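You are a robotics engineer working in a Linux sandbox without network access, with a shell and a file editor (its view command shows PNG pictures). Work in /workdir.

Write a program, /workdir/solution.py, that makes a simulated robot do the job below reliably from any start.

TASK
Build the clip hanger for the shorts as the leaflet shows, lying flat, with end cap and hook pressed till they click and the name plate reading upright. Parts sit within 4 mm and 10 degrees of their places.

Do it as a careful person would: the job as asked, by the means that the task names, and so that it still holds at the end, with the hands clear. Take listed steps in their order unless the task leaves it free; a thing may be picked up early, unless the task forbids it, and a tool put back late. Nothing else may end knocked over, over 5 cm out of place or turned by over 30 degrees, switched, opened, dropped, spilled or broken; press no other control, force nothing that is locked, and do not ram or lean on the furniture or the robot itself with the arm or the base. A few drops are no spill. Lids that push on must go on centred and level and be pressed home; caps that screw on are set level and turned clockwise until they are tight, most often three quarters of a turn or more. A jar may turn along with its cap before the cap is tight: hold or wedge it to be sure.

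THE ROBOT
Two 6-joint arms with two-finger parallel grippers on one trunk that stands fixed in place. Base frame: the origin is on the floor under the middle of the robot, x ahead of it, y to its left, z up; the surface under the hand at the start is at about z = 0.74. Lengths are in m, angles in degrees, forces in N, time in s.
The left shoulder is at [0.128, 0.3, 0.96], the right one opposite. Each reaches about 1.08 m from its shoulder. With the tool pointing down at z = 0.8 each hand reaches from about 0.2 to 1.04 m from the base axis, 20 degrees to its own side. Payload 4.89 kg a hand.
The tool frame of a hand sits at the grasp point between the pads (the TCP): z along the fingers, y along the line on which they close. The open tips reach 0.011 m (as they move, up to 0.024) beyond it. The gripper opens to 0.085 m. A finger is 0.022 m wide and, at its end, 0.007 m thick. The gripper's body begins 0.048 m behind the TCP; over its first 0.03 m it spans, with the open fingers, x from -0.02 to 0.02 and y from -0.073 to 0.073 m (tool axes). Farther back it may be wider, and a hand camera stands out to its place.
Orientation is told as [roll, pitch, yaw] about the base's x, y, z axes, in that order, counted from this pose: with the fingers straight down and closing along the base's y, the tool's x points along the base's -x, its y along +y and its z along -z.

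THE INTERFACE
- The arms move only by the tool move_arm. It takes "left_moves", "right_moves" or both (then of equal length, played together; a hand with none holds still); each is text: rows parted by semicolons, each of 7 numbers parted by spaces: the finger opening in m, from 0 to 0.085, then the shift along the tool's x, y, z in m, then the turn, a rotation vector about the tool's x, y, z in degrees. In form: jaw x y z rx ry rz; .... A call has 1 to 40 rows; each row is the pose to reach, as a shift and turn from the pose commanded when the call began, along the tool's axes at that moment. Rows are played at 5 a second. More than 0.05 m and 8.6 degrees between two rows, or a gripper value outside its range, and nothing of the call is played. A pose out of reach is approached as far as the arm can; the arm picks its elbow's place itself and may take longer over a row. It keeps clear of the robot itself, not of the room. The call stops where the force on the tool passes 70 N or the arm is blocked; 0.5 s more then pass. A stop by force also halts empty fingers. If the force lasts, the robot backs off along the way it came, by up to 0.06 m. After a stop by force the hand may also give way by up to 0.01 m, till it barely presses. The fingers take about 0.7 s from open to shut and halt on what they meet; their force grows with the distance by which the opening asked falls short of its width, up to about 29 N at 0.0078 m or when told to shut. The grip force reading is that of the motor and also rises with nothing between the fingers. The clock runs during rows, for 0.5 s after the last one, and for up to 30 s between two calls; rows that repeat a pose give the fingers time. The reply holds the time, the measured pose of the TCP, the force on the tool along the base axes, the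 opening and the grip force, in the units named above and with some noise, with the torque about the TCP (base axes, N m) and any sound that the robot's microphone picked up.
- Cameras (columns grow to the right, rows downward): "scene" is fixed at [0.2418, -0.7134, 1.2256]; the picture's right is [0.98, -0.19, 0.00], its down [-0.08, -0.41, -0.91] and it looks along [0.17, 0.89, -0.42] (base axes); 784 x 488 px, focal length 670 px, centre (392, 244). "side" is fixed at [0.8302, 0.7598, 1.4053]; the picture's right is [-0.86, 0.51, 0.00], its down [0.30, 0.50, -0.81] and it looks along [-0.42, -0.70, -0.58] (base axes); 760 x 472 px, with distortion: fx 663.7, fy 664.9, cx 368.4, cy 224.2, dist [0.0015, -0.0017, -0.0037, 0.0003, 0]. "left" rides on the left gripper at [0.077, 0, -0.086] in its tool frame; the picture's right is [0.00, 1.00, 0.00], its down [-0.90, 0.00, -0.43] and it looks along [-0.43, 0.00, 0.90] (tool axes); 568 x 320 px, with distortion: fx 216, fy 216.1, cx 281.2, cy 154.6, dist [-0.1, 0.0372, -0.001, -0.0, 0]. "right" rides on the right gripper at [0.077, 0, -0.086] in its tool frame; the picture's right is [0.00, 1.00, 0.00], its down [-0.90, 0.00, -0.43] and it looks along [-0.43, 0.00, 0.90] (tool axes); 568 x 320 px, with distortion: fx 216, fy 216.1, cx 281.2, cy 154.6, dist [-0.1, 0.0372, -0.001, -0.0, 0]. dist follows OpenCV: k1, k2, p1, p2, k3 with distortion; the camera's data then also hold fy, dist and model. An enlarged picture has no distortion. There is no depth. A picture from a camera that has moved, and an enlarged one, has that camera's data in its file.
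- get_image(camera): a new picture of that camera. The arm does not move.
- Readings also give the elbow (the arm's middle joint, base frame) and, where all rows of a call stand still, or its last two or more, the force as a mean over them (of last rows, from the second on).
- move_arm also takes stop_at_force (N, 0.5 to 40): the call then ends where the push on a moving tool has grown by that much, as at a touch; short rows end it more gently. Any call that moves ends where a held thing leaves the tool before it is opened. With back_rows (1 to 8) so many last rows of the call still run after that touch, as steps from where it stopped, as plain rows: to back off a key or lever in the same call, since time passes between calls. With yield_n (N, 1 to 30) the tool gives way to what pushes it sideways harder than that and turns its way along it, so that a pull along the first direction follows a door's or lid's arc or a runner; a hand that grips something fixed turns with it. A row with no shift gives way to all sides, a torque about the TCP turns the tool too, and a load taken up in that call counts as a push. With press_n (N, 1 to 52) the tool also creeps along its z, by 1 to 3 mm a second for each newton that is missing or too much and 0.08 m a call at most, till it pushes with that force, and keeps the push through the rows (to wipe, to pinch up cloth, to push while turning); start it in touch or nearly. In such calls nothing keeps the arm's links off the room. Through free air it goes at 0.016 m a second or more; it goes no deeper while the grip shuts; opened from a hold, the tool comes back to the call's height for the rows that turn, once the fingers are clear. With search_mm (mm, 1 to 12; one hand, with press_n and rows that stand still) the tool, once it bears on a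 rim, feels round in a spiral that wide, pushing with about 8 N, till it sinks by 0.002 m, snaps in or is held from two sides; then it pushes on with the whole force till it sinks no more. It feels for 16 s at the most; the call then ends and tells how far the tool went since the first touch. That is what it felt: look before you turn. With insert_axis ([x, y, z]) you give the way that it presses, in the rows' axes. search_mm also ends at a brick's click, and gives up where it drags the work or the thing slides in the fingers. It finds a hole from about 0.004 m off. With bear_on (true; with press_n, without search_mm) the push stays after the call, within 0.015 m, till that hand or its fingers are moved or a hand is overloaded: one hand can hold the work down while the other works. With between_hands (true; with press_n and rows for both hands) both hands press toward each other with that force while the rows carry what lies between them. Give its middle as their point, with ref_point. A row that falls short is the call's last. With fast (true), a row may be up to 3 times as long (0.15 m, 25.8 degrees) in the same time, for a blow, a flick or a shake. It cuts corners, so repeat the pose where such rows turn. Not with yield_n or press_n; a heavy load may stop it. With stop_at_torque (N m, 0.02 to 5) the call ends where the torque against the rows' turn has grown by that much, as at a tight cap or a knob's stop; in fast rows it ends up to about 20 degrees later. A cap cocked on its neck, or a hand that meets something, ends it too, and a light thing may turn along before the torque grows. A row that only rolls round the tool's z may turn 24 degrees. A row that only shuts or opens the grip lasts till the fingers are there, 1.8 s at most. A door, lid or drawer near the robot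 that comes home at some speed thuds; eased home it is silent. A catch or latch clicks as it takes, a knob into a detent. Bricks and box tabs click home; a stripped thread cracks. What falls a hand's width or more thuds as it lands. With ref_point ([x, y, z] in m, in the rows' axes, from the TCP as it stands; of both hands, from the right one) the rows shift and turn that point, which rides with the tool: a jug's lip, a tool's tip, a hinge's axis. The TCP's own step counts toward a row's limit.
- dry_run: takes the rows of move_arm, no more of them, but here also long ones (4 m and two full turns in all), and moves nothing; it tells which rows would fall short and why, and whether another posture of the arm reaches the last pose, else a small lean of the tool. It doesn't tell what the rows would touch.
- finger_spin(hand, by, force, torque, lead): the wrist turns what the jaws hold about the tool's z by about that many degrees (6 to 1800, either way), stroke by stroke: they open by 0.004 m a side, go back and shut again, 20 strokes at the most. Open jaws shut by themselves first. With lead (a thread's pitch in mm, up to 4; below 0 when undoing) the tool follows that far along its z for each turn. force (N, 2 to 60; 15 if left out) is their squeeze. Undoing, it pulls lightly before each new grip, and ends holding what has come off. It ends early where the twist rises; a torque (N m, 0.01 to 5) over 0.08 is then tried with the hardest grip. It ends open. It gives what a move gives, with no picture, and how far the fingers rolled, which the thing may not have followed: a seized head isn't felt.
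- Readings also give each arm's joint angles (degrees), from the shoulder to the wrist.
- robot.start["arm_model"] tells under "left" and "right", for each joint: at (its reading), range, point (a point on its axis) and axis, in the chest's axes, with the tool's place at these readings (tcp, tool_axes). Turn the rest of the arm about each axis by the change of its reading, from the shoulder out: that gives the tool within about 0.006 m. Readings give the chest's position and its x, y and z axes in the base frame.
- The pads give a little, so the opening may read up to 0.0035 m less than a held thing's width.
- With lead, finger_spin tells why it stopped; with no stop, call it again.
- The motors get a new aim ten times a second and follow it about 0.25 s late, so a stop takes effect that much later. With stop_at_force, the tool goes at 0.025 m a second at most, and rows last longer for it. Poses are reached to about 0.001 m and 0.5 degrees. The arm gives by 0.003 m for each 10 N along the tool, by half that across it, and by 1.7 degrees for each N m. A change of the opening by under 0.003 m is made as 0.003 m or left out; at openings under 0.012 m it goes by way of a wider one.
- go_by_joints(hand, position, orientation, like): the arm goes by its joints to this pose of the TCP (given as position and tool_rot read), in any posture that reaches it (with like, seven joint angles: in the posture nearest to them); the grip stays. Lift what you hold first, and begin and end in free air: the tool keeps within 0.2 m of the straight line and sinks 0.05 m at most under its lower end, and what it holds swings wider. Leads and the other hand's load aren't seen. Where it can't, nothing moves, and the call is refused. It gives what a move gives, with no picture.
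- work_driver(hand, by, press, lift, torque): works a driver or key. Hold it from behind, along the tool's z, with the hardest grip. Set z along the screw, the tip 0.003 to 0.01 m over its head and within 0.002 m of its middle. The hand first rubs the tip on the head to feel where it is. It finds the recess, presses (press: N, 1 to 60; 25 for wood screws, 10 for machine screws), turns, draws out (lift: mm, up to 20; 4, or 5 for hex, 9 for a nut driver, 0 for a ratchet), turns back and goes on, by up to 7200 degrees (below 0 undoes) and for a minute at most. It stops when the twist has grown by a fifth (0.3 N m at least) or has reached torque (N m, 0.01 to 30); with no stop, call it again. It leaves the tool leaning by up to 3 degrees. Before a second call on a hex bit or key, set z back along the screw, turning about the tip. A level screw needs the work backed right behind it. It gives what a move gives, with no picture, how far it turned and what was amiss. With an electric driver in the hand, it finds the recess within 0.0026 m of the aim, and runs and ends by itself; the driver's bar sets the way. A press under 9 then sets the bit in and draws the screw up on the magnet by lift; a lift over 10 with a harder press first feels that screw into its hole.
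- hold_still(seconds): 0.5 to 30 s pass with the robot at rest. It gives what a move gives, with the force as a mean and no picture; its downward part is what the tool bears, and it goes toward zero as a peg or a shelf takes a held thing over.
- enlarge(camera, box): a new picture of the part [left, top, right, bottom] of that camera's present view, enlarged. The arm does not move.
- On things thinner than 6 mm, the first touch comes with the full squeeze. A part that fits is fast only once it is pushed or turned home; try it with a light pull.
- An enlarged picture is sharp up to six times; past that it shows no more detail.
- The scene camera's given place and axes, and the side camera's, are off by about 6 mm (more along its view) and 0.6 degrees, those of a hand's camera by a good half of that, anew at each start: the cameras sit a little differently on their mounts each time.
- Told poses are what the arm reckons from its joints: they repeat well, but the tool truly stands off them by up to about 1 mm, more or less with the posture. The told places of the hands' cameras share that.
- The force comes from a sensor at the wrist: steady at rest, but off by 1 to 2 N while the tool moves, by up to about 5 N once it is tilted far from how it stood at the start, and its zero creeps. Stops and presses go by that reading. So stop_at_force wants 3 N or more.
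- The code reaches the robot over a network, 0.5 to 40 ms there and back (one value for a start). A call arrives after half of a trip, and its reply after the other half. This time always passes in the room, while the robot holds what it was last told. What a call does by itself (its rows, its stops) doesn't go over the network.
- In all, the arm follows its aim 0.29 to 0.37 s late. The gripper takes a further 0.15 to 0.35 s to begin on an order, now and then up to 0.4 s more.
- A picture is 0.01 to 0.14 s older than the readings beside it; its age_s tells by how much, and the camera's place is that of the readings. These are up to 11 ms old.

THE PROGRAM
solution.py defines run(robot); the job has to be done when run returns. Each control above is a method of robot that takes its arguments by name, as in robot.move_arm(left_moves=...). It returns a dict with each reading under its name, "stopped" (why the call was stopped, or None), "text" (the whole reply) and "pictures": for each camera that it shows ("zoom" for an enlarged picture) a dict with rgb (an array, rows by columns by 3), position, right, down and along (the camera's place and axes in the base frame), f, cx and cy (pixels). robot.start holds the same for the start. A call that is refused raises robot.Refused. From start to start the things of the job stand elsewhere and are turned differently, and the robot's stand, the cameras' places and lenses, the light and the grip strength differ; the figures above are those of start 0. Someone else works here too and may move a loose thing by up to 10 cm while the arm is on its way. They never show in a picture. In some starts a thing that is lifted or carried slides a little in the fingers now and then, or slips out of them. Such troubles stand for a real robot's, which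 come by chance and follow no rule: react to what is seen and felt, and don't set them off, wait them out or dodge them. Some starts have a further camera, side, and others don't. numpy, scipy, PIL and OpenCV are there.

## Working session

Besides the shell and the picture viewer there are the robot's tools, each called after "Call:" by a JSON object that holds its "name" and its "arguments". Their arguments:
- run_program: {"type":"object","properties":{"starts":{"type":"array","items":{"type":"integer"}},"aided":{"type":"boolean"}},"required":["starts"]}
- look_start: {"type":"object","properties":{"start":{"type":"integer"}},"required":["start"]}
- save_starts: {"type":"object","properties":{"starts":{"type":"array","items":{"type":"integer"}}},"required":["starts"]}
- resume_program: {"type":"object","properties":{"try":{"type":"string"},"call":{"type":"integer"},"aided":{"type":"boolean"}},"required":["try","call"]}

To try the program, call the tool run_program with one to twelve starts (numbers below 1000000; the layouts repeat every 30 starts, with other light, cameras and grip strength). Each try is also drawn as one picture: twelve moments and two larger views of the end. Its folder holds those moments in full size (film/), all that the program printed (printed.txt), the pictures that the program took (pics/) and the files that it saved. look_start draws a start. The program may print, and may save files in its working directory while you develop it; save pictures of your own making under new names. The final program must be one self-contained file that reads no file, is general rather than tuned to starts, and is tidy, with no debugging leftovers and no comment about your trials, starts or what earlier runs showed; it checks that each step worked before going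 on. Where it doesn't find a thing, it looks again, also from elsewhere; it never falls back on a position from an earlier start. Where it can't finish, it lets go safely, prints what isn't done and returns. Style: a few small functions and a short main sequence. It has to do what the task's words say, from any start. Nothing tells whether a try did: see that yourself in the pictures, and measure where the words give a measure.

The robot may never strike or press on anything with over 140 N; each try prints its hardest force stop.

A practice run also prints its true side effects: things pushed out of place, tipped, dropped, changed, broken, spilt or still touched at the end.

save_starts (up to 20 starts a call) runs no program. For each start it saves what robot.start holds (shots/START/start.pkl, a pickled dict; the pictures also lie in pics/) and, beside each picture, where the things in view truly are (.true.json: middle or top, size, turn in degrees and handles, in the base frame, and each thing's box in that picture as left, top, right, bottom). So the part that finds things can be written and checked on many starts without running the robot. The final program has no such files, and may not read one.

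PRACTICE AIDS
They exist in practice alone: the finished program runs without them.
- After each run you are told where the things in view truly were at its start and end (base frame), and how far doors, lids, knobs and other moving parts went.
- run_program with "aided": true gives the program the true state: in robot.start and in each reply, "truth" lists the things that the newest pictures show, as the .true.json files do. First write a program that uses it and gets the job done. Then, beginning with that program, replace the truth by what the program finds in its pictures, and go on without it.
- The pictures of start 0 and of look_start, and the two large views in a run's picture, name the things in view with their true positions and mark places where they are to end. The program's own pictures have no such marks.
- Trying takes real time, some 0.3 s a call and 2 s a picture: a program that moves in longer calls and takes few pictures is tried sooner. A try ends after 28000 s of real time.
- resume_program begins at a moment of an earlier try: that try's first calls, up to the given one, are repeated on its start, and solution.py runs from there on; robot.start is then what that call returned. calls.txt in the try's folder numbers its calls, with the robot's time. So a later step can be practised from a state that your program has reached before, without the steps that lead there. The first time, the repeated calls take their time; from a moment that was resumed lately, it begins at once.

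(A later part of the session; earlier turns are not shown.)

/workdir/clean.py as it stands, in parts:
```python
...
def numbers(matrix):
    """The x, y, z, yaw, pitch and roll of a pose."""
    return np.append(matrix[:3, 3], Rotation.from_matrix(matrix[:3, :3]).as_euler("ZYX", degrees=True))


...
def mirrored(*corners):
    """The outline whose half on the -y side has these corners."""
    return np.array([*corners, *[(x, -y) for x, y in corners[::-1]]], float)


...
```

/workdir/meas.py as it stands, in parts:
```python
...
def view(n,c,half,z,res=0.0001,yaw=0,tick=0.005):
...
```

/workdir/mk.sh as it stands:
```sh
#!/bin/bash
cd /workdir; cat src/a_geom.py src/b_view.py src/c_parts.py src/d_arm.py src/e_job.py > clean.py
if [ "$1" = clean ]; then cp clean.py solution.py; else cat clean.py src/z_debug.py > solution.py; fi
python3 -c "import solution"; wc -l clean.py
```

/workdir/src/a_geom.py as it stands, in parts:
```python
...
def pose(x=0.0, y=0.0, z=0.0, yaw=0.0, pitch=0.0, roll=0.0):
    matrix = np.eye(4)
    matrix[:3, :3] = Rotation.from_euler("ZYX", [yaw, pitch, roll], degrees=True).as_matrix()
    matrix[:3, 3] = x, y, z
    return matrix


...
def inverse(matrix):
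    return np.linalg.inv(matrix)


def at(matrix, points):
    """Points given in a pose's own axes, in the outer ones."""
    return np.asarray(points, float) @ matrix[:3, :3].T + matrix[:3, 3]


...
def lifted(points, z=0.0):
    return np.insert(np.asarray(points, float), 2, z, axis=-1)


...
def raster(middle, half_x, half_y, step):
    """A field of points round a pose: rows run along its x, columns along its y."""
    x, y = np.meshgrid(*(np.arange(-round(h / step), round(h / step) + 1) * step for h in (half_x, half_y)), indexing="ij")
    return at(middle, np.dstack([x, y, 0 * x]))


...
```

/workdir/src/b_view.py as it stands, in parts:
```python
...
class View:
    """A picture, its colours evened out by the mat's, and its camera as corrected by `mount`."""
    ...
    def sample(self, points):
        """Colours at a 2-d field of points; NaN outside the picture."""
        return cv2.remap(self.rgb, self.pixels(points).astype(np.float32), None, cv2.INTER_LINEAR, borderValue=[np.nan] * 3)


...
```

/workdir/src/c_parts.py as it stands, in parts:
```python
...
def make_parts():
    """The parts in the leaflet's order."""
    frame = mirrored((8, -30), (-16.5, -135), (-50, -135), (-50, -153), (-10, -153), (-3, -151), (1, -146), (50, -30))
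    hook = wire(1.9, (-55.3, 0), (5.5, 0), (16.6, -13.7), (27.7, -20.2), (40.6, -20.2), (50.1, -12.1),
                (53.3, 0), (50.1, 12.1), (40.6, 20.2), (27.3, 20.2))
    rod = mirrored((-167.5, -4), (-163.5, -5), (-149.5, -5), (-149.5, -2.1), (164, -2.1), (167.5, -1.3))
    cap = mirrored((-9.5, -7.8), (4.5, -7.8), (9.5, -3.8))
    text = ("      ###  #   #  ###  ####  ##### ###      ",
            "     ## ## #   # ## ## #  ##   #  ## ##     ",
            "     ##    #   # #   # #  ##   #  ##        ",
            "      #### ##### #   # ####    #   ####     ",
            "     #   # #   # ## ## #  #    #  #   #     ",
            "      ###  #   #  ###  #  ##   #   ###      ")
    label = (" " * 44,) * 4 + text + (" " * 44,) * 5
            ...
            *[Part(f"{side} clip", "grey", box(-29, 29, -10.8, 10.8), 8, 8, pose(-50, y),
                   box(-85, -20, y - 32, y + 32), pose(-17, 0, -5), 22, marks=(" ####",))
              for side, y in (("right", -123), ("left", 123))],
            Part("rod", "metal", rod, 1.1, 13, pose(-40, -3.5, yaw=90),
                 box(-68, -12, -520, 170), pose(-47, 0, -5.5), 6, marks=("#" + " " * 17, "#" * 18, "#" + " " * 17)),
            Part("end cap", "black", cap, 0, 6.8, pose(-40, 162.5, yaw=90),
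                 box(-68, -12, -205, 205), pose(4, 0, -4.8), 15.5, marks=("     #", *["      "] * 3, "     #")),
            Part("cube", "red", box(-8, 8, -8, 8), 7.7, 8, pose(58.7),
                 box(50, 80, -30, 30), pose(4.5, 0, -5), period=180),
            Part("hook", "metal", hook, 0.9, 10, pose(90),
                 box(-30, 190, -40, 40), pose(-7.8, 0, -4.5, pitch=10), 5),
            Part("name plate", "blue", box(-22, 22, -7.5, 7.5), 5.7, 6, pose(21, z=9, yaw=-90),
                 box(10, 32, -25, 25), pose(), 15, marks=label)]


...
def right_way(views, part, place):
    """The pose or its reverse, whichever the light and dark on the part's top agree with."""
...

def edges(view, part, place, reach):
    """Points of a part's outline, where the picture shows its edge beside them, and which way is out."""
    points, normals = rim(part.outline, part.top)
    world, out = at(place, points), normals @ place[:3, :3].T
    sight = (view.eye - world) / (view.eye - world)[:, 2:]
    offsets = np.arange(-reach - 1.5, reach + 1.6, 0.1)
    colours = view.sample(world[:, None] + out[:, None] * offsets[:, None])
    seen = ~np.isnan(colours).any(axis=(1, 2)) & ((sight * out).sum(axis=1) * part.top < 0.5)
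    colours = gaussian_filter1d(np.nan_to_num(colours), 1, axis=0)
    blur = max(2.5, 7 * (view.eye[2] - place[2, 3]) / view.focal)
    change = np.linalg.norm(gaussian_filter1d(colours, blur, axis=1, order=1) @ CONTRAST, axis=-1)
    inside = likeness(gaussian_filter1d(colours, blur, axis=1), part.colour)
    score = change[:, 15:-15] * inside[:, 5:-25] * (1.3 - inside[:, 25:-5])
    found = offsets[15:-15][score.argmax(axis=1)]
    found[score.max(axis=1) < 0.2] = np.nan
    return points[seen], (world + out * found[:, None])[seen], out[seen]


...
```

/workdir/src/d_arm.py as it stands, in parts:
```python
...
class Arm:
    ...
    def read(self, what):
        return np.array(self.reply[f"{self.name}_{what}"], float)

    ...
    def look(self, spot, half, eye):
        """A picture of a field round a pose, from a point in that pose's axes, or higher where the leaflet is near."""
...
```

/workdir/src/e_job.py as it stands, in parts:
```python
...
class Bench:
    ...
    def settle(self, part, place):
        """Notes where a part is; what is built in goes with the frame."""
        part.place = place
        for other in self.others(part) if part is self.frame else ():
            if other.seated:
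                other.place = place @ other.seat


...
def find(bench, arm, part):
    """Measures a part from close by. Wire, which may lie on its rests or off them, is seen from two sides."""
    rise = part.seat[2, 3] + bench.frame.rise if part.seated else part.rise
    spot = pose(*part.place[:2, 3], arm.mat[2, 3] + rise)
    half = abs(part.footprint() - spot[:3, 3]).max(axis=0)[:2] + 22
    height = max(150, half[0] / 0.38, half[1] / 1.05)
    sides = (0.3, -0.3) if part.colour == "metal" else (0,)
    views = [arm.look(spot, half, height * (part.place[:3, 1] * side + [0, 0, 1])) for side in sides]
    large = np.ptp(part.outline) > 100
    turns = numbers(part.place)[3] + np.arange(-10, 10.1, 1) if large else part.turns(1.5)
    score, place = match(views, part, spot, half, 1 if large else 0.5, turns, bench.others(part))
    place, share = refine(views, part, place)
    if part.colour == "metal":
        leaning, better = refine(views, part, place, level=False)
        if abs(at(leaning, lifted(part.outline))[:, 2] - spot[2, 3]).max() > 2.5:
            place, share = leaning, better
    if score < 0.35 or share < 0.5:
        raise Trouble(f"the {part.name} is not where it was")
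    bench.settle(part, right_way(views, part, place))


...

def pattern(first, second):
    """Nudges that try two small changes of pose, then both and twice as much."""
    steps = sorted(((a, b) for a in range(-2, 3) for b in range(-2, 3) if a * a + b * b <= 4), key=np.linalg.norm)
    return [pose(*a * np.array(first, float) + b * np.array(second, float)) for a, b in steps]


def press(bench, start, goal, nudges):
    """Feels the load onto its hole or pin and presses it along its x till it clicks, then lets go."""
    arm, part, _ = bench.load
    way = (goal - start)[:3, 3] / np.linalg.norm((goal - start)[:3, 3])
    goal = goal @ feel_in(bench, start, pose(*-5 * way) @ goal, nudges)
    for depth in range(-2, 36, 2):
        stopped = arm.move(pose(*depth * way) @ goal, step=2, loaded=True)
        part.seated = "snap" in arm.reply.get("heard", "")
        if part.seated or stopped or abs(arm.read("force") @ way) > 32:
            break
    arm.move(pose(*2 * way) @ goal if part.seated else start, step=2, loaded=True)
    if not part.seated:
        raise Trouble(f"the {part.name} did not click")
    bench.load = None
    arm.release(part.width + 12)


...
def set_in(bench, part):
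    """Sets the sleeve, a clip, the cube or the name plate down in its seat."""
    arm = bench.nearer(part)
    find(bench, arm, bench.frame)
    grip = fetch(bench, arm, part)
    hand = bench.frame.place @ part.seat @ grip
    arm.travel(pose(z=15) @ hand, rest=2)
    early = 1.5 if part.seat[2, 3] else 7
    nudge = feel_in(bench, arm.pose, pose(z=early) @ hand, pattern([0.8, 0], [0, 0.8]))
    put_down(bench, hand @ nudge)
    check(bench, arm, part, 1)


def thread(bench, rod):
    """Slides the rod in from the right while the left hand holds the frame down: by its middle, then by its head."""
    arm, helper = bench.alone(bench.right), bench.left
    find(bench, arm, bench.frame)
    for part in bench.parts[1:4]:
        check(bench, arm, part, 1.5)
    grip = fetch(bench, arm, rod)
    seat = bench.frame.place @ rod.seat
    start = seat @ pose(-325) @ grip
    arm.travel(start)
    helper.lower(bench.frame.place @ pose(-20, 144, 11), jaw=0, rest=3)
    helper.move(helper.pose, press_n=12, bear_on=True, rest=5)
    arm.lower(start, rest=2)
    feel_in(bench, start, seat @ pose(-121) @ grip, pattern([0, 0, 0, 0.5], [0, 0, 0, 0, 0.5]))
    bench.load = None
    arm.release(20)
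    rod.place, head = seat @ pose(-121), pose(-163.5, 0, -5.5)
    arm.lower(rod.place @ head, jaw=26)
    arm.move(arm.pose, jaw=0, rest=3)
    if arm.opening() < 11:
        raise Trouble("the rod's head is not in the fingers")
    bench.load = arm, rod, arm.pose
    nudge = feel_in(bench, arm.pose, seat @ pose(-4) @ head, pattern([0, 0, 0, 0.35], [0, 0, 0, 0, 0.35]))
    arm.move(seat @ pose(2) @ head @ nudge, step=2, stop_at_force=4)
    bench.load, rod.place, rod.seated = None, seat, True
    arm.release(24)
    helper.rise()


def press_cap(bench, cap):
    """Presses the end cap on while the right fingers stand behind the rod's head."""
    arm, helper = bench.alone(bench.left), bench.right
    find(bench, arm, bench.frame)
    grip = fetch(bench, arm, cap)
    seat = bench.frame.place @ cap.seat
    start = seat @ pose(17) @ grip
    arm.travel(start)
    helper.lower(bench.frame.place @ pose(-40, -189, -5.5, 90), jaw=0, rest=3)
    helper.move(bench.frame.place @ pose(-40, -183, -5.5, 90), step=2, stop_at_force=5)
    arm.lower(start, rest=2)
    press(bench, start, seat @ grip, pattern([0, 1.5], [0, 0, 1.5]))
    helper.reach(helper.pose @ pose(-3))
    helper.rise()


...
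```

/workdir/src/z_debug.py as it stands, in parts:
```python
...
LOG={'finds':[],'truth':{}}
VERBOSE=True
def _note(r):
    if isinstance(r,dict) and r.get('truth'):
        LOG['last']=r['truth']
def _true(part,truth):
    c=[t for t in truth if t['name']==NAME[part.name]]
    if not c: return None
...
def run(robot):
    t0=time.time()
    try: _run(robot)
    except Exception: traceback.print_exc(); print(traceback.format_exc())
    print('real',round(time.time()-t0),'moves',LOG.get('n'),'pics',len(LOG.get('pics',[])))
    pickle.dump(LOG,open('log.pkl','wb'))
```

```bash
cd /workdir; grep -v '^      t' runs/018_start0/printed.txt | cut -c1-230 | head -60; echo; grep -v '^      t' runs/018_start2/printed.txt | grep -v '^   survey' | cut -c1-230 | head -50
```

```text
left mount [-1.42, -1.81, 3.67, -0.15, -0.11, 0.13] mat [420.0, 78.0, 745.34, 0.06, 0.0, 0.0]
right mount [5.06, 1.21, 2.63, -0.07, -0.23, -0.49] mat [420.0, 78.0, 746.25, -0.04, 0.0, 0.0]
survey  t=45/29
   survey frame 0.94 [440.  80.  -0.]
   survey rod 0.98 [262.   60.1  90. ]
   survey sleeve 0.94 [316.  110.1  90. ]
   survey hook 0.86 [532.2 319.9  -0. ]
   survey right clip 0.90 [370.1 286.  -75. ]
   survey left clip 0.78 [227.9 -75.9 -90. ]
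   survey name plate 0.55 [ 575.8 -214.1  144. ]
   survey end cap 0.68 [322.2 330.1  67.5]
   survey cube 0.75 [ 411.8 -160.    90. ]
set_in sleeve t=59/29
  find frame (right) pic 17 sc 0.89 [439.6  79.6 754.3  -0.   -0.   -0. ] 0.96 | true [440.  80. 754.] yaw -90.0 tilt 90 z [746. 762.] | seat err 
  find sleeve (right) pic 18 sc 0.94 [316.5 109.4 754.3  90.   -0.   -0. ] 0.99 | true [317. 110. 754.] yaw 178.0 tilt 90 z [746. 762.] | seat err 
  find sleeve (right) pic 19 sc 0.95 [399.   80.  754.3  89.9  -0.   -0. ] 1.00 | true [399.  80. 754.] yaw 180.0 tilt 90 z [746. 762.] | seat err [ 0.4  0.6 -0.1]
set_in right clip t=101/29
  find frame (right) pic 20 sc 0.88 [439.7  79.9 754.3  -0.   -0.   -0. ] 0.97 | true [440.  80. 754.] yaw -90.0 tilt 90 z [746. 762.] | seat err 
  find right clip (right) pic 21 sc 0.75 [225.6 -75.4 754.3 -93.9   0.   -0. ] 0.98 | true [226. -75. 754.] yaw 176.0 tilt 0 z [746. 762.] | seat err 
  find right clip (right) pic 22 sc 0.98 [390.  -42.8 754.3   0.3  -0.   -0. ] 0.98 | true [390. -43. 754.] yaw -90.0 tilt 0 z [746. 762.] | seat err [0.3 0.3 0.3]
set_in left clip t=129/29
  find frame (left) pic 23 sc 0.92 [440.2  78.7 753.3   0.1  -0.   -0. ] 0.97 | true [440.  80. 754.] yaw -90.0 tilt 90 z [746. 762.] | seat err 
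  find left clip (left) pic 24 sc 0.97 [373.4 285.9 753.3 -72.3  -0.    0. ] 0.97 | true [373. 288. 754.] yaw -162.0 tilt 0 z [746. 762.] | seat err 
  find left clip (left) pic 25 sc 0.98 [389.5 201.  753.3   0.4  -0.    0. ] 0.97 | true [389. 203. 754.] yaw -90.0 tilt 0 z [746. 762.] | seat err [-0.4 -0.5  0.3]
  find cube (right) pic 26 sc 0.00 [ 398.3 -174.   754.3  171.     0.     0. ] 0.00 | true [ 346. -153.  754.] yaw -66.0 tilt 90 z [746. 762.] | seat err 
Looking again: the cube is not where it was
recover  t=178/175
survey  t=183/179
   survey frame 0.91 [440.  80.  -0.]
   survey rod 0.96 [262.   60.1  90. ]
   survey hook 0.90 [532.2 319.9  -0. ]
   survey name plate 0.58 [ 575.8 -214.1  144. ]
   survey end cap 0.69 [322.2 330.1  67.5]
   survey cube 0.82 [ 327.8 -151.9  112.5]
thread rod t=196/179
  find frame (right) pic 31 sc 0.96 [440.   79.6 754.3  -0.   -0.   -0. ] 0.97 | true [440.  80. 754.] yaw -90.0 tilt 90 z [746. 762.] | seat err 
  find sleeve (right) pic 32 sc 0.90 [399.   79.4 754.3  89.9  -0.   -0. ] 0.97 | true [399.  80. 754.] yaw -179.0 tilt 90 z [746. 762.] | seat err [-0.2  0.9 -0.1]
  find right clip (right) pic 33 sc 0.97 [389.9 -42.9 754.3  -0.1  -0.   -0. ] 0.98 | true [390. -43. 754.] yaw -90.0 tilt 0 z [746. 762.] | seat err [ 0.   0.4 -0. ]
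  find left clip (right) pic 34 sc 0.97 [389.  202.6 754.3   0.2  -0.   -0. ] 0.97 | true [389. 203. 754.] yaw -90.0 tilt 0 z [746. 762.] | seat err [-1.1 -0.   0.2]
  find rod (right) pic 35 sc 0.96 [262.   57.2 759.3  90.1   0.    0. ] 0.91 [262.   57.8 759.3  90.1   0.2   0.8] 0.95 | true [262.  60. 759.] yaw -180.0 tilt 90 z [752. 766.] | seat err 
Traceback (most recent call last):
  File "solution.py", line 859, in run
    try: _run(robot)
         ~~~~^^^^^^^
  File "solution.py", line 790, in run
    build(bench)
    ~~~~~^^^^^^^
  File "solution.py", line 777, in build
    steps.get(part.name, set_in)(bench, part)
    ~~~~~~~~~~~~~~~~~~~~~~~~~~~~^^^^^^^^^^^^^
  File "solution.py", line 853, in g
    return f(bench,*a)
  File "solution.py", line 719, in thread
    feel_in(bench, start, seat @ pose(-121) @ grip, pattern([0, 0, 0, 0.5], [0, 0, 0, 0, 0.5]))
                                                    ~~~~~~~^^^^^^^^^^^^^^^^^^^^^^^^^^^^^^^^^^^
  File "solution.py", line 653, in pattern
    return [pose(*a * np.array(first, float) + b * np.array(second, float)) for a, b in steps]
                  ~~~~~~~~~~~~~~~~~~~~~~~~~~~^~~~~~~~~~~~~~~~~~~~~~~~~~~~~
ValueError: operands could not be broadcast together with shapes (4,) (5,) 
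Traceback (most recent call last):

left mount [3.64, -2.28, 4.18, -0.5, 0.2, -0.0] mat [484.0, 20.0, 744.51, 0.18, 0.0, 0.0]
right mount [0.09, 1.17, 3.43, 0.58, 0.57, -0.03] mat [484.0, 20.0, 746.63, 0.05, 0.0, 0.0]
survey  t=45/29
set_in sleeve t=59/29
  find frame (right) pic 17 sc 0.89 [489.4  30.3 754.6   0.1  -0.   -0. ] 0.87 | true [490.  30. 754.] yaw -90.0 tilt 90 z [746. 762.] | seat err 
  find sleeve (right) pic 18 sc 0.93 [366.7  60.  754.6  90.   -0.   -0. ] 1.00 | true [367.  60. 754.] yaw 176.0 tilt 90 z [746. 762.] | seat err 
  find sleeve (right) pic 19 sc 0.95 [449.3  29.8 754.6  90.1   0.   -0. ] 1.00 | true [449.  30. 754.] yaw 177.0 tilt 90 z [746. 762.] | seat err [-0.5  0.2 -0. ]
set_in right clip t=99/29
  find frame (right) pic 20 sc 0.88 [489.8  30.2 754.6   0.1  -0.   -0. ] 0.96 | true [490.  30. 754.] yaw -90.0 tilt 90 z [746. 762.] | seat err 
  find right clip (right) pic 21 sc 0.98 [ 658.5 -158.2  754.6   49.8   -0.     0. ] 0.98 | true [ 659. -159.  754.] yaw -40.0 tilt 0 z [746. 762.] | seat err 
  find right clip (right) pic 22 sc 0.97 [439.4 -92.6 754.6   0.3  -0.   -0. ] 0.97 | true [439. -93. 754.] yaw -90.0 tilt 0 z [746. 762.] | seat err [-0.6  0.3  0.1]
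set_in left clip t=122/29
  find frame (left) pic 23 sc 0.92 [487.7  29.8 752.5   0.2  -0.   -0. ] 0.94 | true [490.  30. 754.] yaw -90.0 tilt 90 z [746. 762.] | seat err 
  find left clip (left) pic 24 sc 0.97 [302.7 305.3 752.5  81.8  -0.   -0. ] 0.97 | true [305. 305. 754.] yaw -8.0 tilt 0 z [746. 762.] | seat err 
  find left clip (left) pic 25 sc 0.98 [436.2 152.7 752.5   0.4  -0.   -0. ] 0.99 | true [438. 153. 754.] yaw -90.0 tilt 0 z [746. 762.] | seat err [-1.   0.1  0.2]
Looking again: the left clip is off its place
recover  t=126/154
survey  t=157/160
set_in left clip t=172/160
  find frame (left) pic 30 sc 0.96 [487.7  29.6 752.5   0.2  -0.   -0. ] 0.97 | true [490.  30. 754.] yaw -90.0 tilt 90 z [746. 762.] | seat err 
  find left clip (left) pic 31 sc 0.97 [436.3 152.5 752.5   0.5  -0.   -0. ] 0.97 | true [438. 153. 754.] yaw -90.0 tilt 0 z [746. 762.] | seat err 
  find left clip (left) pic 32 sc 0.98 [437.4 152.8 752.5   1.1  -0.   -0. ] 0.98 | true [439. 153. 754.] yaw -89.0 tilt 0 z [746. 762.] | seat err [0.1 0.3 1. ]
  find cube (right) pic 33 sc 0.00 [ 445.7 -224.   754.6  171.     0.     0. ] 0.00 | true [ 412. -168.  754.] yaw -95.0 tilt 90 z [746. 762.] | seat err 
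Looking again: the cube is not where it was
recover  t=214/211
survey  t=219/215
  find cube (right) pic 38 sc 0.93 [ 412.1 -168.1  754.6  174.8    0.    -0. ] 1.00 | true [ 412. -168.  754.] yaw -95.0 tilt 90 z [746. 762.] | seat err 
lay_aside cube t=244/215
  find name plate (right) pic 39 sc 0.77 [ 475.7 -158.7  752.6    8.9    0.    -0. ] 1.00 | true [ 476. -159.  752.] yaw 9.0 tilt 0 z [746. 758.] | seat err 
lay_aside name plate t=264/215
thread rod t=279/215
  find frame (right) pic 40 sc 0.94 [489.4  30.4 754.6   0.1  -0.   -0. ] 0.94 | true [490.  30. 754.] yaw -90.0 tilt 90 z [746. 762.] | seat err 
  find sleeve (right) pic 41 sc 0.91 [449.   30.  754.6  90.1  -0.   -0. ] 0.96 | true [449.  30. 754.] yaw 179.0 tilt 90 z [746. 762.] | seat err [-0.2  0.4 -0. ]
  find right clip (right) pic 42 sc 0.97 [439.3 -92.4 754.6   0.2  -0.   -0. ] 0.97 | true [439. -93. 754.] yaw -90.0 tilt 0 z [746. 762.] | seat err [-0.3  0.4  0.1]
  find left clip (right) pic 43 sc 0.97 [439.4 153.1 754.6   1.1  -0.   -0. ] 0.97 | true [439. 153. 754.] yaw -89.0 tilt 0 z [746. 762.] | seat err [ 0.2 -0.2  1. ]
  find rod (right) pic 44 sc 0.93 [311.9   7.7 759.6  90.1   0.   -0. ] 0.89 [311.8   7.7 759.2  90.1   0.1   0.7] 0.86 | true [312.  11. 759.] yaw -180.0 tilt 90 z [752. 766.] | seat err 
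Traceback (most recent call last):
  File "solution.py", line 859, in run
    try: _run(robot)
         ~~~~^^^^^^^
  File "solution.py", line 790, in run
    build(bench)
    ~~~~~^^^^^^^
  File "solution.py", line 777, in build
    steps.get(part.name, set_in)(bench, part)
    ~~~~~~~~~~~~~~~~~~~~~~~~~~~~^^^^^^^^^^^^^
  File "solution.py", line 853, in g
    return f(bench,*a)
  File "solution.py", line 719, in thread
    feel_in(bench, start, seat @ pose(-121) @ grip, pattern([0, 0, 0, 0.5], [0, 0, 0, 0, 0.5]))
```

```bash
cd /workdir; cat > tl.py <<'E'
import pickle,glob,time,sys
exec(open('src/a_geom.py').read()+open('src/b_view.py').read()+open('src/c_parts.py').read())
np.set_printoptions(suppress=True,precision=1,linewidth=200)
def finds(pattern,name=None):
    for f in sorted(glob.glob(f'runs/{pattern}/log.pkl')):
        L=pickle.load(open(f,'rb'))
        for r in L['finds']:
            if name is None or r[0]==name:
                yield f.split('/')[1],r,[View(*p) for p in L['pics'][r[2]:r[3]]]
def part(n): return [p for p in make_parts() if p.name==n][0]
def save(ims,cols,f='pics/a.png'):
    ims=[np.nan_to_num(i).clip(0,255).astype(np.uint8) for i in ims]
    while len(ims)%cols: ims.append(0*ims[0])
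    cv2.imwrite(f,np.vstack([np.hstack(ims[i:i+cols]) for i in range(0,len(ims),cols)])[...,::-1])
E
cat > t10.py <<'E'
from tl import *
ims=[]
for run,r,views in finds('018*','rod'):
    T=r[5].copy(); 
    F=[p for n,p in r[9] if n=='frame'][0]
    T[1,3]=F[1,3]-19.7
    for v in views:
        for x in (-160,155):
            M=T@pose(x,0,1.1)
            im=v.sample(raster(M,22,10,0.125)).swapaxes(0,1)[::-1].copy()
            o=at(inverse(M)@T,lifted(part('rod').outline))
            cv2.polylines(im,[np.int32(np.c_[176+o[:,0]*8,80-o[:,1]*8])],True,(255,0,0))
            ims.append(im)
save(ims,4)
E
python3 t10.py
```

```text
(no output)
```

View /workdir/pics/a.png

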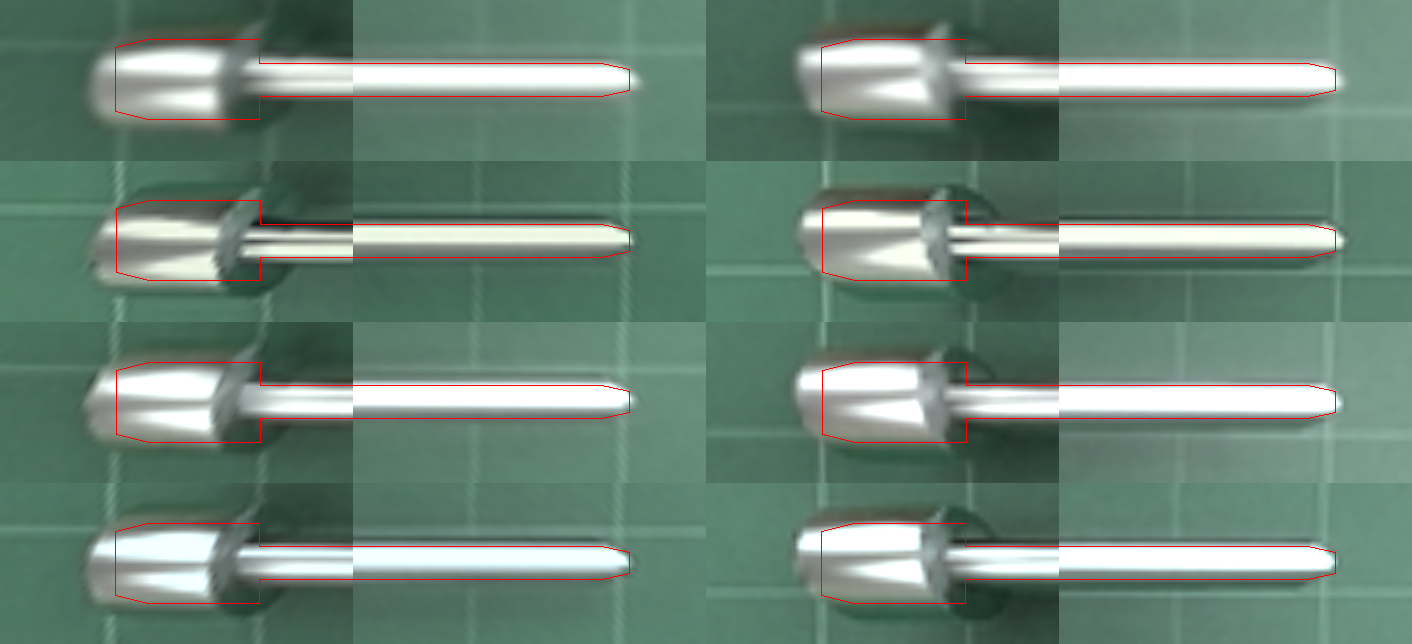

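```bash
cd /workdir; python3 - <<'E'
s=open('src/c_parts.py').read()
s=s.replace("rod = mirrored((-167.5, -4), (-163.5, -5), (-149.5, -5), (-149.5, -2.1), (164, -2.1), (167.5, -1.3))","rod = mirrored((-170.3, -4), (-166.5, -5), (-152.5, -5), (-152.5, -2.1), (164.5, -2.1), (168, -1.3))")
s=s.replace("pose(4.5, 0, -5), period=180)","pose(4.5, 0, -5), period=90)")
s=s.replace('''def edges(view''','''def hole_way(view, place):
    """The cube's pose or its quarter turn, whichever has the hole along x: that wall is dark in its middle."""
    def darkness(turned):
        red = view.sample(raster(turned @ pose(-8, pitch=90), 6, 6, 0.5))[..., 0]
        return np.median(red) / red[9:16, 9:16].mean()

    return max(place, place @ pose(yaw=-90), key=darkness)


def edges(view''')
open('src/c_parts.py','w').write(s)
s=open('src/e_job.py').read()
s=s.replace('''    bench.settle(part, right_way(views, part, place))
''','''    if part.name == "cube" and not part.seated:
        place = hole_way(arm.look(spot, half, place[:3, :3] @ [-70, 70, 150]), place)
    bench.settle(part, right_way(views, part, place))
''')
a=s.index('def pattern'); b=s.index('def press(')
s=s[:a]+'''def pattern(**steps):
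    """Nudges that try no change of pose, then steps either way in two of its numbers."""
    counts = sorted(((a, b) for a in range(-2, 3) for b in range(-2, 3) if a * a + b * b <= 4), key=np.linalg.norm)
    return [pose(**{name: step * n for (name, step), n in zip(steps.items(), count)}) for count in counts]


'''+s[b:]
s=s.replace("pattern([0.8, 0], [0, 0.8])","pattern(x=0.8, y=0.8)").replace("pattern([0, 0, 0, 0.5], [0, 0, 0, 0, 0.5])","pattern(yaw=0.5, pitch=0.5)")
s=s.replace("pattern([0, 0, 0, 0.35], [0, 0, 0, 0, 0.35])","pattern(yaw=0.35, pitch=0.35)").replace("pattern([0, 1.5], [0, 0, 1.5])","pattern(y=1.5, z=1.5)")
open('src/e_job.py','w').write(s)
s=open('src/z_debug.py').read()
s=s.replace("VERBOSE=True\n","""VERBOSE=True
import builtins
def print(*a):
    with open('debug.txt','a') as f: builtins.print(*a,file=f)
    if str(a[0]).startswith(('Looking','Stopped','Not fitted','The hanger','Letting','real','Traceback')): builtins.print(*a)
""")
s=s.replace("traceback.print_exc(); print(traceback.format_exc())","print(traceback.format_exc()[-600:]); builtins.print(traceback.format_exc()[-400:])")
open('src/z_debug.py','w').write(s)
E
./mk.sh
```

```text
806 clean.py
```

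Call:
{"name": "run_program", "arguments": {"starts": [0,1,3,4,5,6], "aided": true}}

```text
start 0: the program ran to its end; ended at 824 s after 439 calls; force stops 0; side effects: none; picture: runs/019_start0/film.png
truly, at the start (base frame, m): waistband clip middle [0.373, 0.288, 0.754], turned -163.0 degrees; waistband clip middle [0.226, -0.075, 0.754], turned 176.0 degrees; non-slip sleeve middle [0.317, 0.11, 0.754], turned 178.0 degrees; hanger rod middle [0.262, 0.06, 0.759], turned -180.0 degrees; size cube middle [0.41, -0.16, 0.754], turned -90.0 degrees; name plate middle [0.577, -0.215, 0.752], turned 149.0 degrees; rod end cap middle [0.322, 0.33, 0.753], turned 90.0 degrees; swivel hook middle [0.534, 0.32, 0.756], turned -90.0 degrees; wooden hanger frame middle [0.44, 0.08, 0.754], turned -90.0 degrees; clip hanger leaflet middle [0.771, 0.079, 0.873], turned -87.0 degrees; green project board middle [0.432, 0.08, 0.75], turned -90.0 degrees
truly, at the end (base frame, m): waistband clip middle [0.388, 0.2, 0.754], turned -90.0 degrees; waistband clip middle [0.388, -0.045, 0.754], turned -90.0 degrees; non-slip sleeve middle [0.398, 0.077, 0.754], turned -8.0 degrees; hanger rod middle [0.399, 0.074, 0.753], turned -180.0 degrees; size cube middle [0.498, 0.077, 0.754], turned 90.0 degrees; name plate middle [0.461, 0.076, 0.763], turned -90.0 degrees; rod end cap middle [0.399, 0.24, 0.753], turned 0.0 degrees; swivel hook middle [0.531, 0.077, 0.754], turned -90.0 degrees
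Looking again: the left clip is off its place
Looking again: the sleeve is not where it was
Looking again: the name plate is not where it was
Looking again: the right hand did not get where it should: out of reach
Looking again: the name plate is not where it was
Looking again: the name plate is not where it was
Looking again: the name plate is not where it was
Looking again: the name plate is not where it was
Looking again: the name plate is not where it was
Looking again: the right hand did not get where it should: out of reach
Looking again: the name plate is not where it was
Looking again: the name plate is not where it was
Not fitted: name plate
real 1700 moves 323 pics 115

start 1: the program ran to its end; ended at 744 s after 400 calls; force stops 0; side effects: none; picture: runs/019_start1/film.png
truly, at the start (base frame, m): waistband clip middle [0.433, 0.311, 0.754], turned -167.0 degrees; waistband clip middle [0.389, -0.377, 0.752], turned -42.0 degrees; non-slip sleeve middle [0.367, 0.01, 0.754], turned 176.0 degrees; hanger rod middle [0.312, -0.039, 0.759], turned -180.0 degrees; size cube middle [0.46, -0.26, 0.754], turned -90.0 degrees; name plate middle [0.539, -0.333, 0.752], turned 133.0 degrees; rod end cap middle [0.372, 0.23, 0.753], turned 90.0 degrees; swivel hook middle [0.584, 0.22, 0.756], turned -90.0 degrees; wooden hanger frame middle [0.49, -0.02, 0.754], turned -90.0 degrees; green project board middle [0.482, -0.02, 0.75], turned -90.0 degrees; clip hanger leaflet middle [0.815, 0.003, 0.873], turned -89.0 degrees
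truly, at the end (base frame, m): waistband clip middle [0.441, 0.1, 0.754], turned -90.0 degrees; waistband clip middle [0.44, -0.144, 0.754], turned -91.0 degrees; non-slip sleeve middle [0.45, -0.022, 0.754], turned -170.0 degrees; hanger rod middle [0.45, -0.024, 0.753], turned 180.0 degrees; size cube middle [0.548, -0.023, 0.754], turned -90.0 degrees; name plate middle [0.539, -0.333, 0.752], turned 133.0 degrees; rod end cap middle [0.451, 0.142, 0.753], turned 0.0 degrees; swivel hook middle [0.585, 0.22, 0.756], turned -90.0 degrees
Looking again: the left clip is off its place
Looking again: the cube is off its place
Looking again: the right hand met something on its way down
Looking again: the right hand met something on its way down
Looking again: the right hand met something on its way down
Looking again: the right hand met something on its way down
Looking again: the right hand met something on its way down
Looking again: the right hand met something on its way down
Looking again: the right hand met something on its way down
Looking again: the right hand met something on its way down
Looking again: the right hand met something on its way down
Looking again: the right hand met something on its way down
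Not fitted: cube, hook, name plate
real 1473 moves 284 pics 115

start 3: the program ran to its end; ended at 780 s after 445 calls; force stops 0; side effects: none; picture: runs/019_start3/film.png
truly, at the start (base frame, m): waistband clip middle [0.65, 0.167, 0.754], turned -15.0 degrees; waistband clip middle [0.513, -0.199, 0.754], turned -33.0 degrees; non-slip sleeve middle [0.367, 0.06, 0.754], turned -176.0 degrees; hanger rod middle [0.312, 0.01, 0.759], turned -180.0 degrees; size cube middle [0.46, -0.21, 0.754], turned -90.0 degrees; name plate middle [0.507, -0.305, 0.752], turned 16.0 degrees; rod end cap middle [0.372, 0.28, 0.753], turned 90.0 degrees; swivel hook middle [0.584, 0.27, 0.756], turned -90.0 degrees; clip hanger leaflet middle [0.825, 0.029, 0.873], turned -94.0 degrees; wooden hanger frame middle [0.49, 0.03, 0.754], turned -90.0 degrees; green project board middle [0.482, 0.03, 0.75], turned -90.0 degrees
truly, at the end (base frame, m): waistband clip middle [0.44, 0.148, 0.754], turned -90.0 degrees; waistband clip middle [0.44, -0.097, 0.754], turned -90.0 degrees; non-slip sleeve middle [0.45, 0.025, 0.754], turned -9.0 degrees; hanger rod middle [0.451, 0.022, 0.753], turned -179.0 degrees; size cube middle [0.55, 0.026, 0.754], turned 90.0 degrees; name plate middle [0.512, 0.026, 0.763], turned -90.0 degrees; rod end cap middle [0.451, 0.188, 0.753], turned 180.0 degrees; swivel hook middle [0.582, 0.025, 0.754], turned -90.0 degrees
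Looking again: the name plate is not where it was
Looking again: the name plate is not where it was
Looking again: the name plate is not where it was
Looking again: the name plate is not where it was
Looking again: the name plate is not where it was
Looking again: the name plate is not where it was
Looking again: the name plate is not where it was
Looking again: the name plate is not where it was
Looking again: the name plate is not where it was
Looking again: the name plate is not where it was
Looking again: the name plate is not where it was
Looking again: the name plate is not where it was
Not fitted: name plate
real 1677 moves 331 pics 113

start 4: the program ran to its end; ended at 787 s after 438 calls; force stops 0; side effects: none; picture: runs/019_start4/film.png
truly, at the start (base frame, m): waistband clip middle [0.643, 0.261, 0.754], turned 151.0 degrees; waistband clip middle [0.733, -0.199, 0.754], turned -50.0 degrees; non-slip sleeve middle [0.467, -0.04, 0.754], turned 171.0 degrees; hanger rod middle [0.412, -0.09, 0.759], turned -180.0 degrees; size cube middle [0.56, -0.31, 0.754], turned -90.0 degrees; name plate middle [0.693, -0.342, 0.752], turned -120.0 degrees; rod end cap middle [0.472, 0.18, 0.753], turned 90.0 degrees; swivel hook middle [0.684, 0.17, 0.756], turned -90.0 degrees; wooden hanger frame middle [0.59, -0.07, 0.754], turned -90.0 degrees; green project board middle [0.582, -0.07, 0.75], turned -90.0 degrees
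truly, at the end (base frame, m): waistband clip middle [0.538, 0.051, 0.754], turned -90.0 degrees; waistband clip middle [0.539, -0.193, 0.754], turned -90.0 degrees; non-slip sleeve middle [0.548, -0.071, 0.754], turned -7.0 degrees; hanger rod middle [0.549, -0.074, 0.753], turned -180.0 degrees; size cube middle [0.648, -0.07, 0.754], turned 90.0 degrees; name plate middle [0.611, -0.071, 0.763], turned -90.0 degrees; rod end cap middle [0.549, 0.092, 0.753], turned 0.0 degrees; swivel hook middle [0.68, -0.071, 0.754], turned -90.0 degrees
Looking again: the sleeve is not where it was
Looking again: the right clip is off its place
Looking again: the left clip is off its place
Looking again: the name plate is not where it was
Looking again: the name plate is not where it was
Looking again: the name plate is not where it was
Looking again: the name plate is not where it was
Looking again: the name plate is not where it was
Looking again: the name plate is not where it was
Looking again: the name plate is not where it was
Looking again: the name plate is not where it was
Looking again: the name plate is not where it was
Not fitted: name plate
real 1649 moves 322 pics 115

start 5: the program ran to its end; ended at 866 s after 474 calls; force stops 0; side effects: none; picture: runs/019_start5/film.png
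truly, at the start (base frame, m): waistband clip middle [0.599, 0.293, 0.754], turned 57.0 degrees; waistband clip middle [0.524, -0.229, 0.754], turned -53.0 degrees; non-slip sleeve middle [0.317, 0.01, 0.754], turned 172.0 degrees; hanger rod middle [0.262, -0.04, 0.759], turned -180.0 degrees; size cube middle [0.41, -0.26, 0.754], turned -90.0 degrees; name plate middle [0.602, -0.178, 0.752], turned -139.0 degrees; rod end cap middle [0.322, 0.23, 0.753], turned 90.0 degrees; swivel hook middle [0.534, 0.22, 0.756], turned -90.0 degrees; wooden hanger frame middle [0.44, -0.02, 0.754], turned -90.0 degrees; clip hanger leaflet middle [0.766, -0.021, 0.873], turned -91.0 degrees; green project board middle [0.432, -0.02, 0.75], turned -90.0 degrees
truly, at the end (base frame, m): waistband clip middle [0.39, 0.103, 0.754], turned -90.0 degrees; waistband clip middle [0.389, -0.142, 0.754], turned -90.0 degrees; non-slip sleeve middle [0.4, -0.019, 0.754], turned -8.0 degrees; hanger rod middle [0.4, -0.023, 0.753], turned 180.0 degrees; size cube middle [0.499, -0.02, 0.754], turned 90.0 degrees; name plate middle [0.462, -0.02, 0.763], turned -90.0 degrees; rod end cap middle [0.401, 0.143, 0.753], turned 0.0 degrees; swivel hook middle [0.532, -0.021, 0.754], turned -90.0 degrees
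Looking again: the left clip is off its place
Looking again: the left clip is off its place
Looking again: the left clip is off its place
Looking again: the name plate is not where it was
Looking again: the name plate is not where it was
Looking again: the name plate is not where it was
Looking again: the name plate is not where it was
Looking again: the name plate is not where it was
Looking again: the name plate is not where it was
Looking again: the name plate is not where it was
Looking again: the name plate is not where it was
Looking again: the name plate is not where it was
Not fitted: name plate
real 1682 moves 357 pics 116

start 6: the program ran to its end; ended at 891 s after 498 calls; force stops 0; side effects: none; picture: runs/019_start6/film.png
truly, at the start (base frame, m): waistband clip middle [0.558, 0.253, 0.754], turned 164.0 degrees; waistband clip middle [0.595, -0.259, 0.754], turned -26.0 degrees; non-slip sleeve middle [0.367, -0.04, 0.754], turned 172.0 degrees; hanger rod middle [0.312, -0.09, 0.759], turned -180.0 degrees; size cube middle [0.46, -0.31, 0.754], turned -90.0 degrees; name plate middle [0.665, -0.249, 0.752], turned 79.0 degrees; rod end cap middle [0.372, 0.18, 0.753], turned 90.0 degrees; swivel hook middle [0.584, 0.17, 0.756], turned -90.0 degrees; clip hanger leaflet middle [0.823, -0.101, 0.873], turned -94.0 degrees; wooden hanger frame middle [0.49, -0.07, 0.754], turned -90.0 degrees; green project board middle [0.482, -0.07, 0.75], turned -90.0 degrees
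truly, at the end (base frame, m): waistband clip middle [0.437, 0.049, 0.754], turned -90.0 degrees; waistband clip middle [0.437, -0.195, 0.754], turned -90.0 degrees; non-slip sleeve middle [0.447, -0.073, 0.754], turned -8.0 degrees; hanger rod middle [0.448, -0.075, 0.753], turned -180.0 degrees; size cube middle [0.547, -0.072, 0.754], turned 90.0 degrees; name plate middle [0.509, -0.072, 0.763], turned -90.0 degrees; rod end cap middle [0.448, 0.091, 0.753], turned 180.0 degrees; swivel hook middle [0.579, -0.073, 0.754], turned -90.0 degrees; blue denim shorts middle [0.517, 0.82, 0.745], its own corners (two of the hem, then the upper outer ends) [[0.755, 1.136, 0.753], [0.754, 0.504, 0.748], [0.276, 0.622, 0.747], [0.276, 1.015, 0.757]], the middle of its top edge [0.275, 0.82, 0.744], 100% lying open
Looking again: the sleeve is off its place
Looking again: the right clip is off its place
Looking again: the name plate is not where it was
Looking again: the name plate is not where it was
Looking again: the name plate is not where it was
Looking again: the name plate is not where it was
Looking again: the name plate is not where it was
Looking again: the name plate is not where it was
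Looking again: the name plate is not where it was
Looking again: the name plate is not where it was
Looking again: the name plate is not where it was
Looking again: the name plate is not where it was
Not fitted: name plate
real 1832 moves 382 pics 115
```

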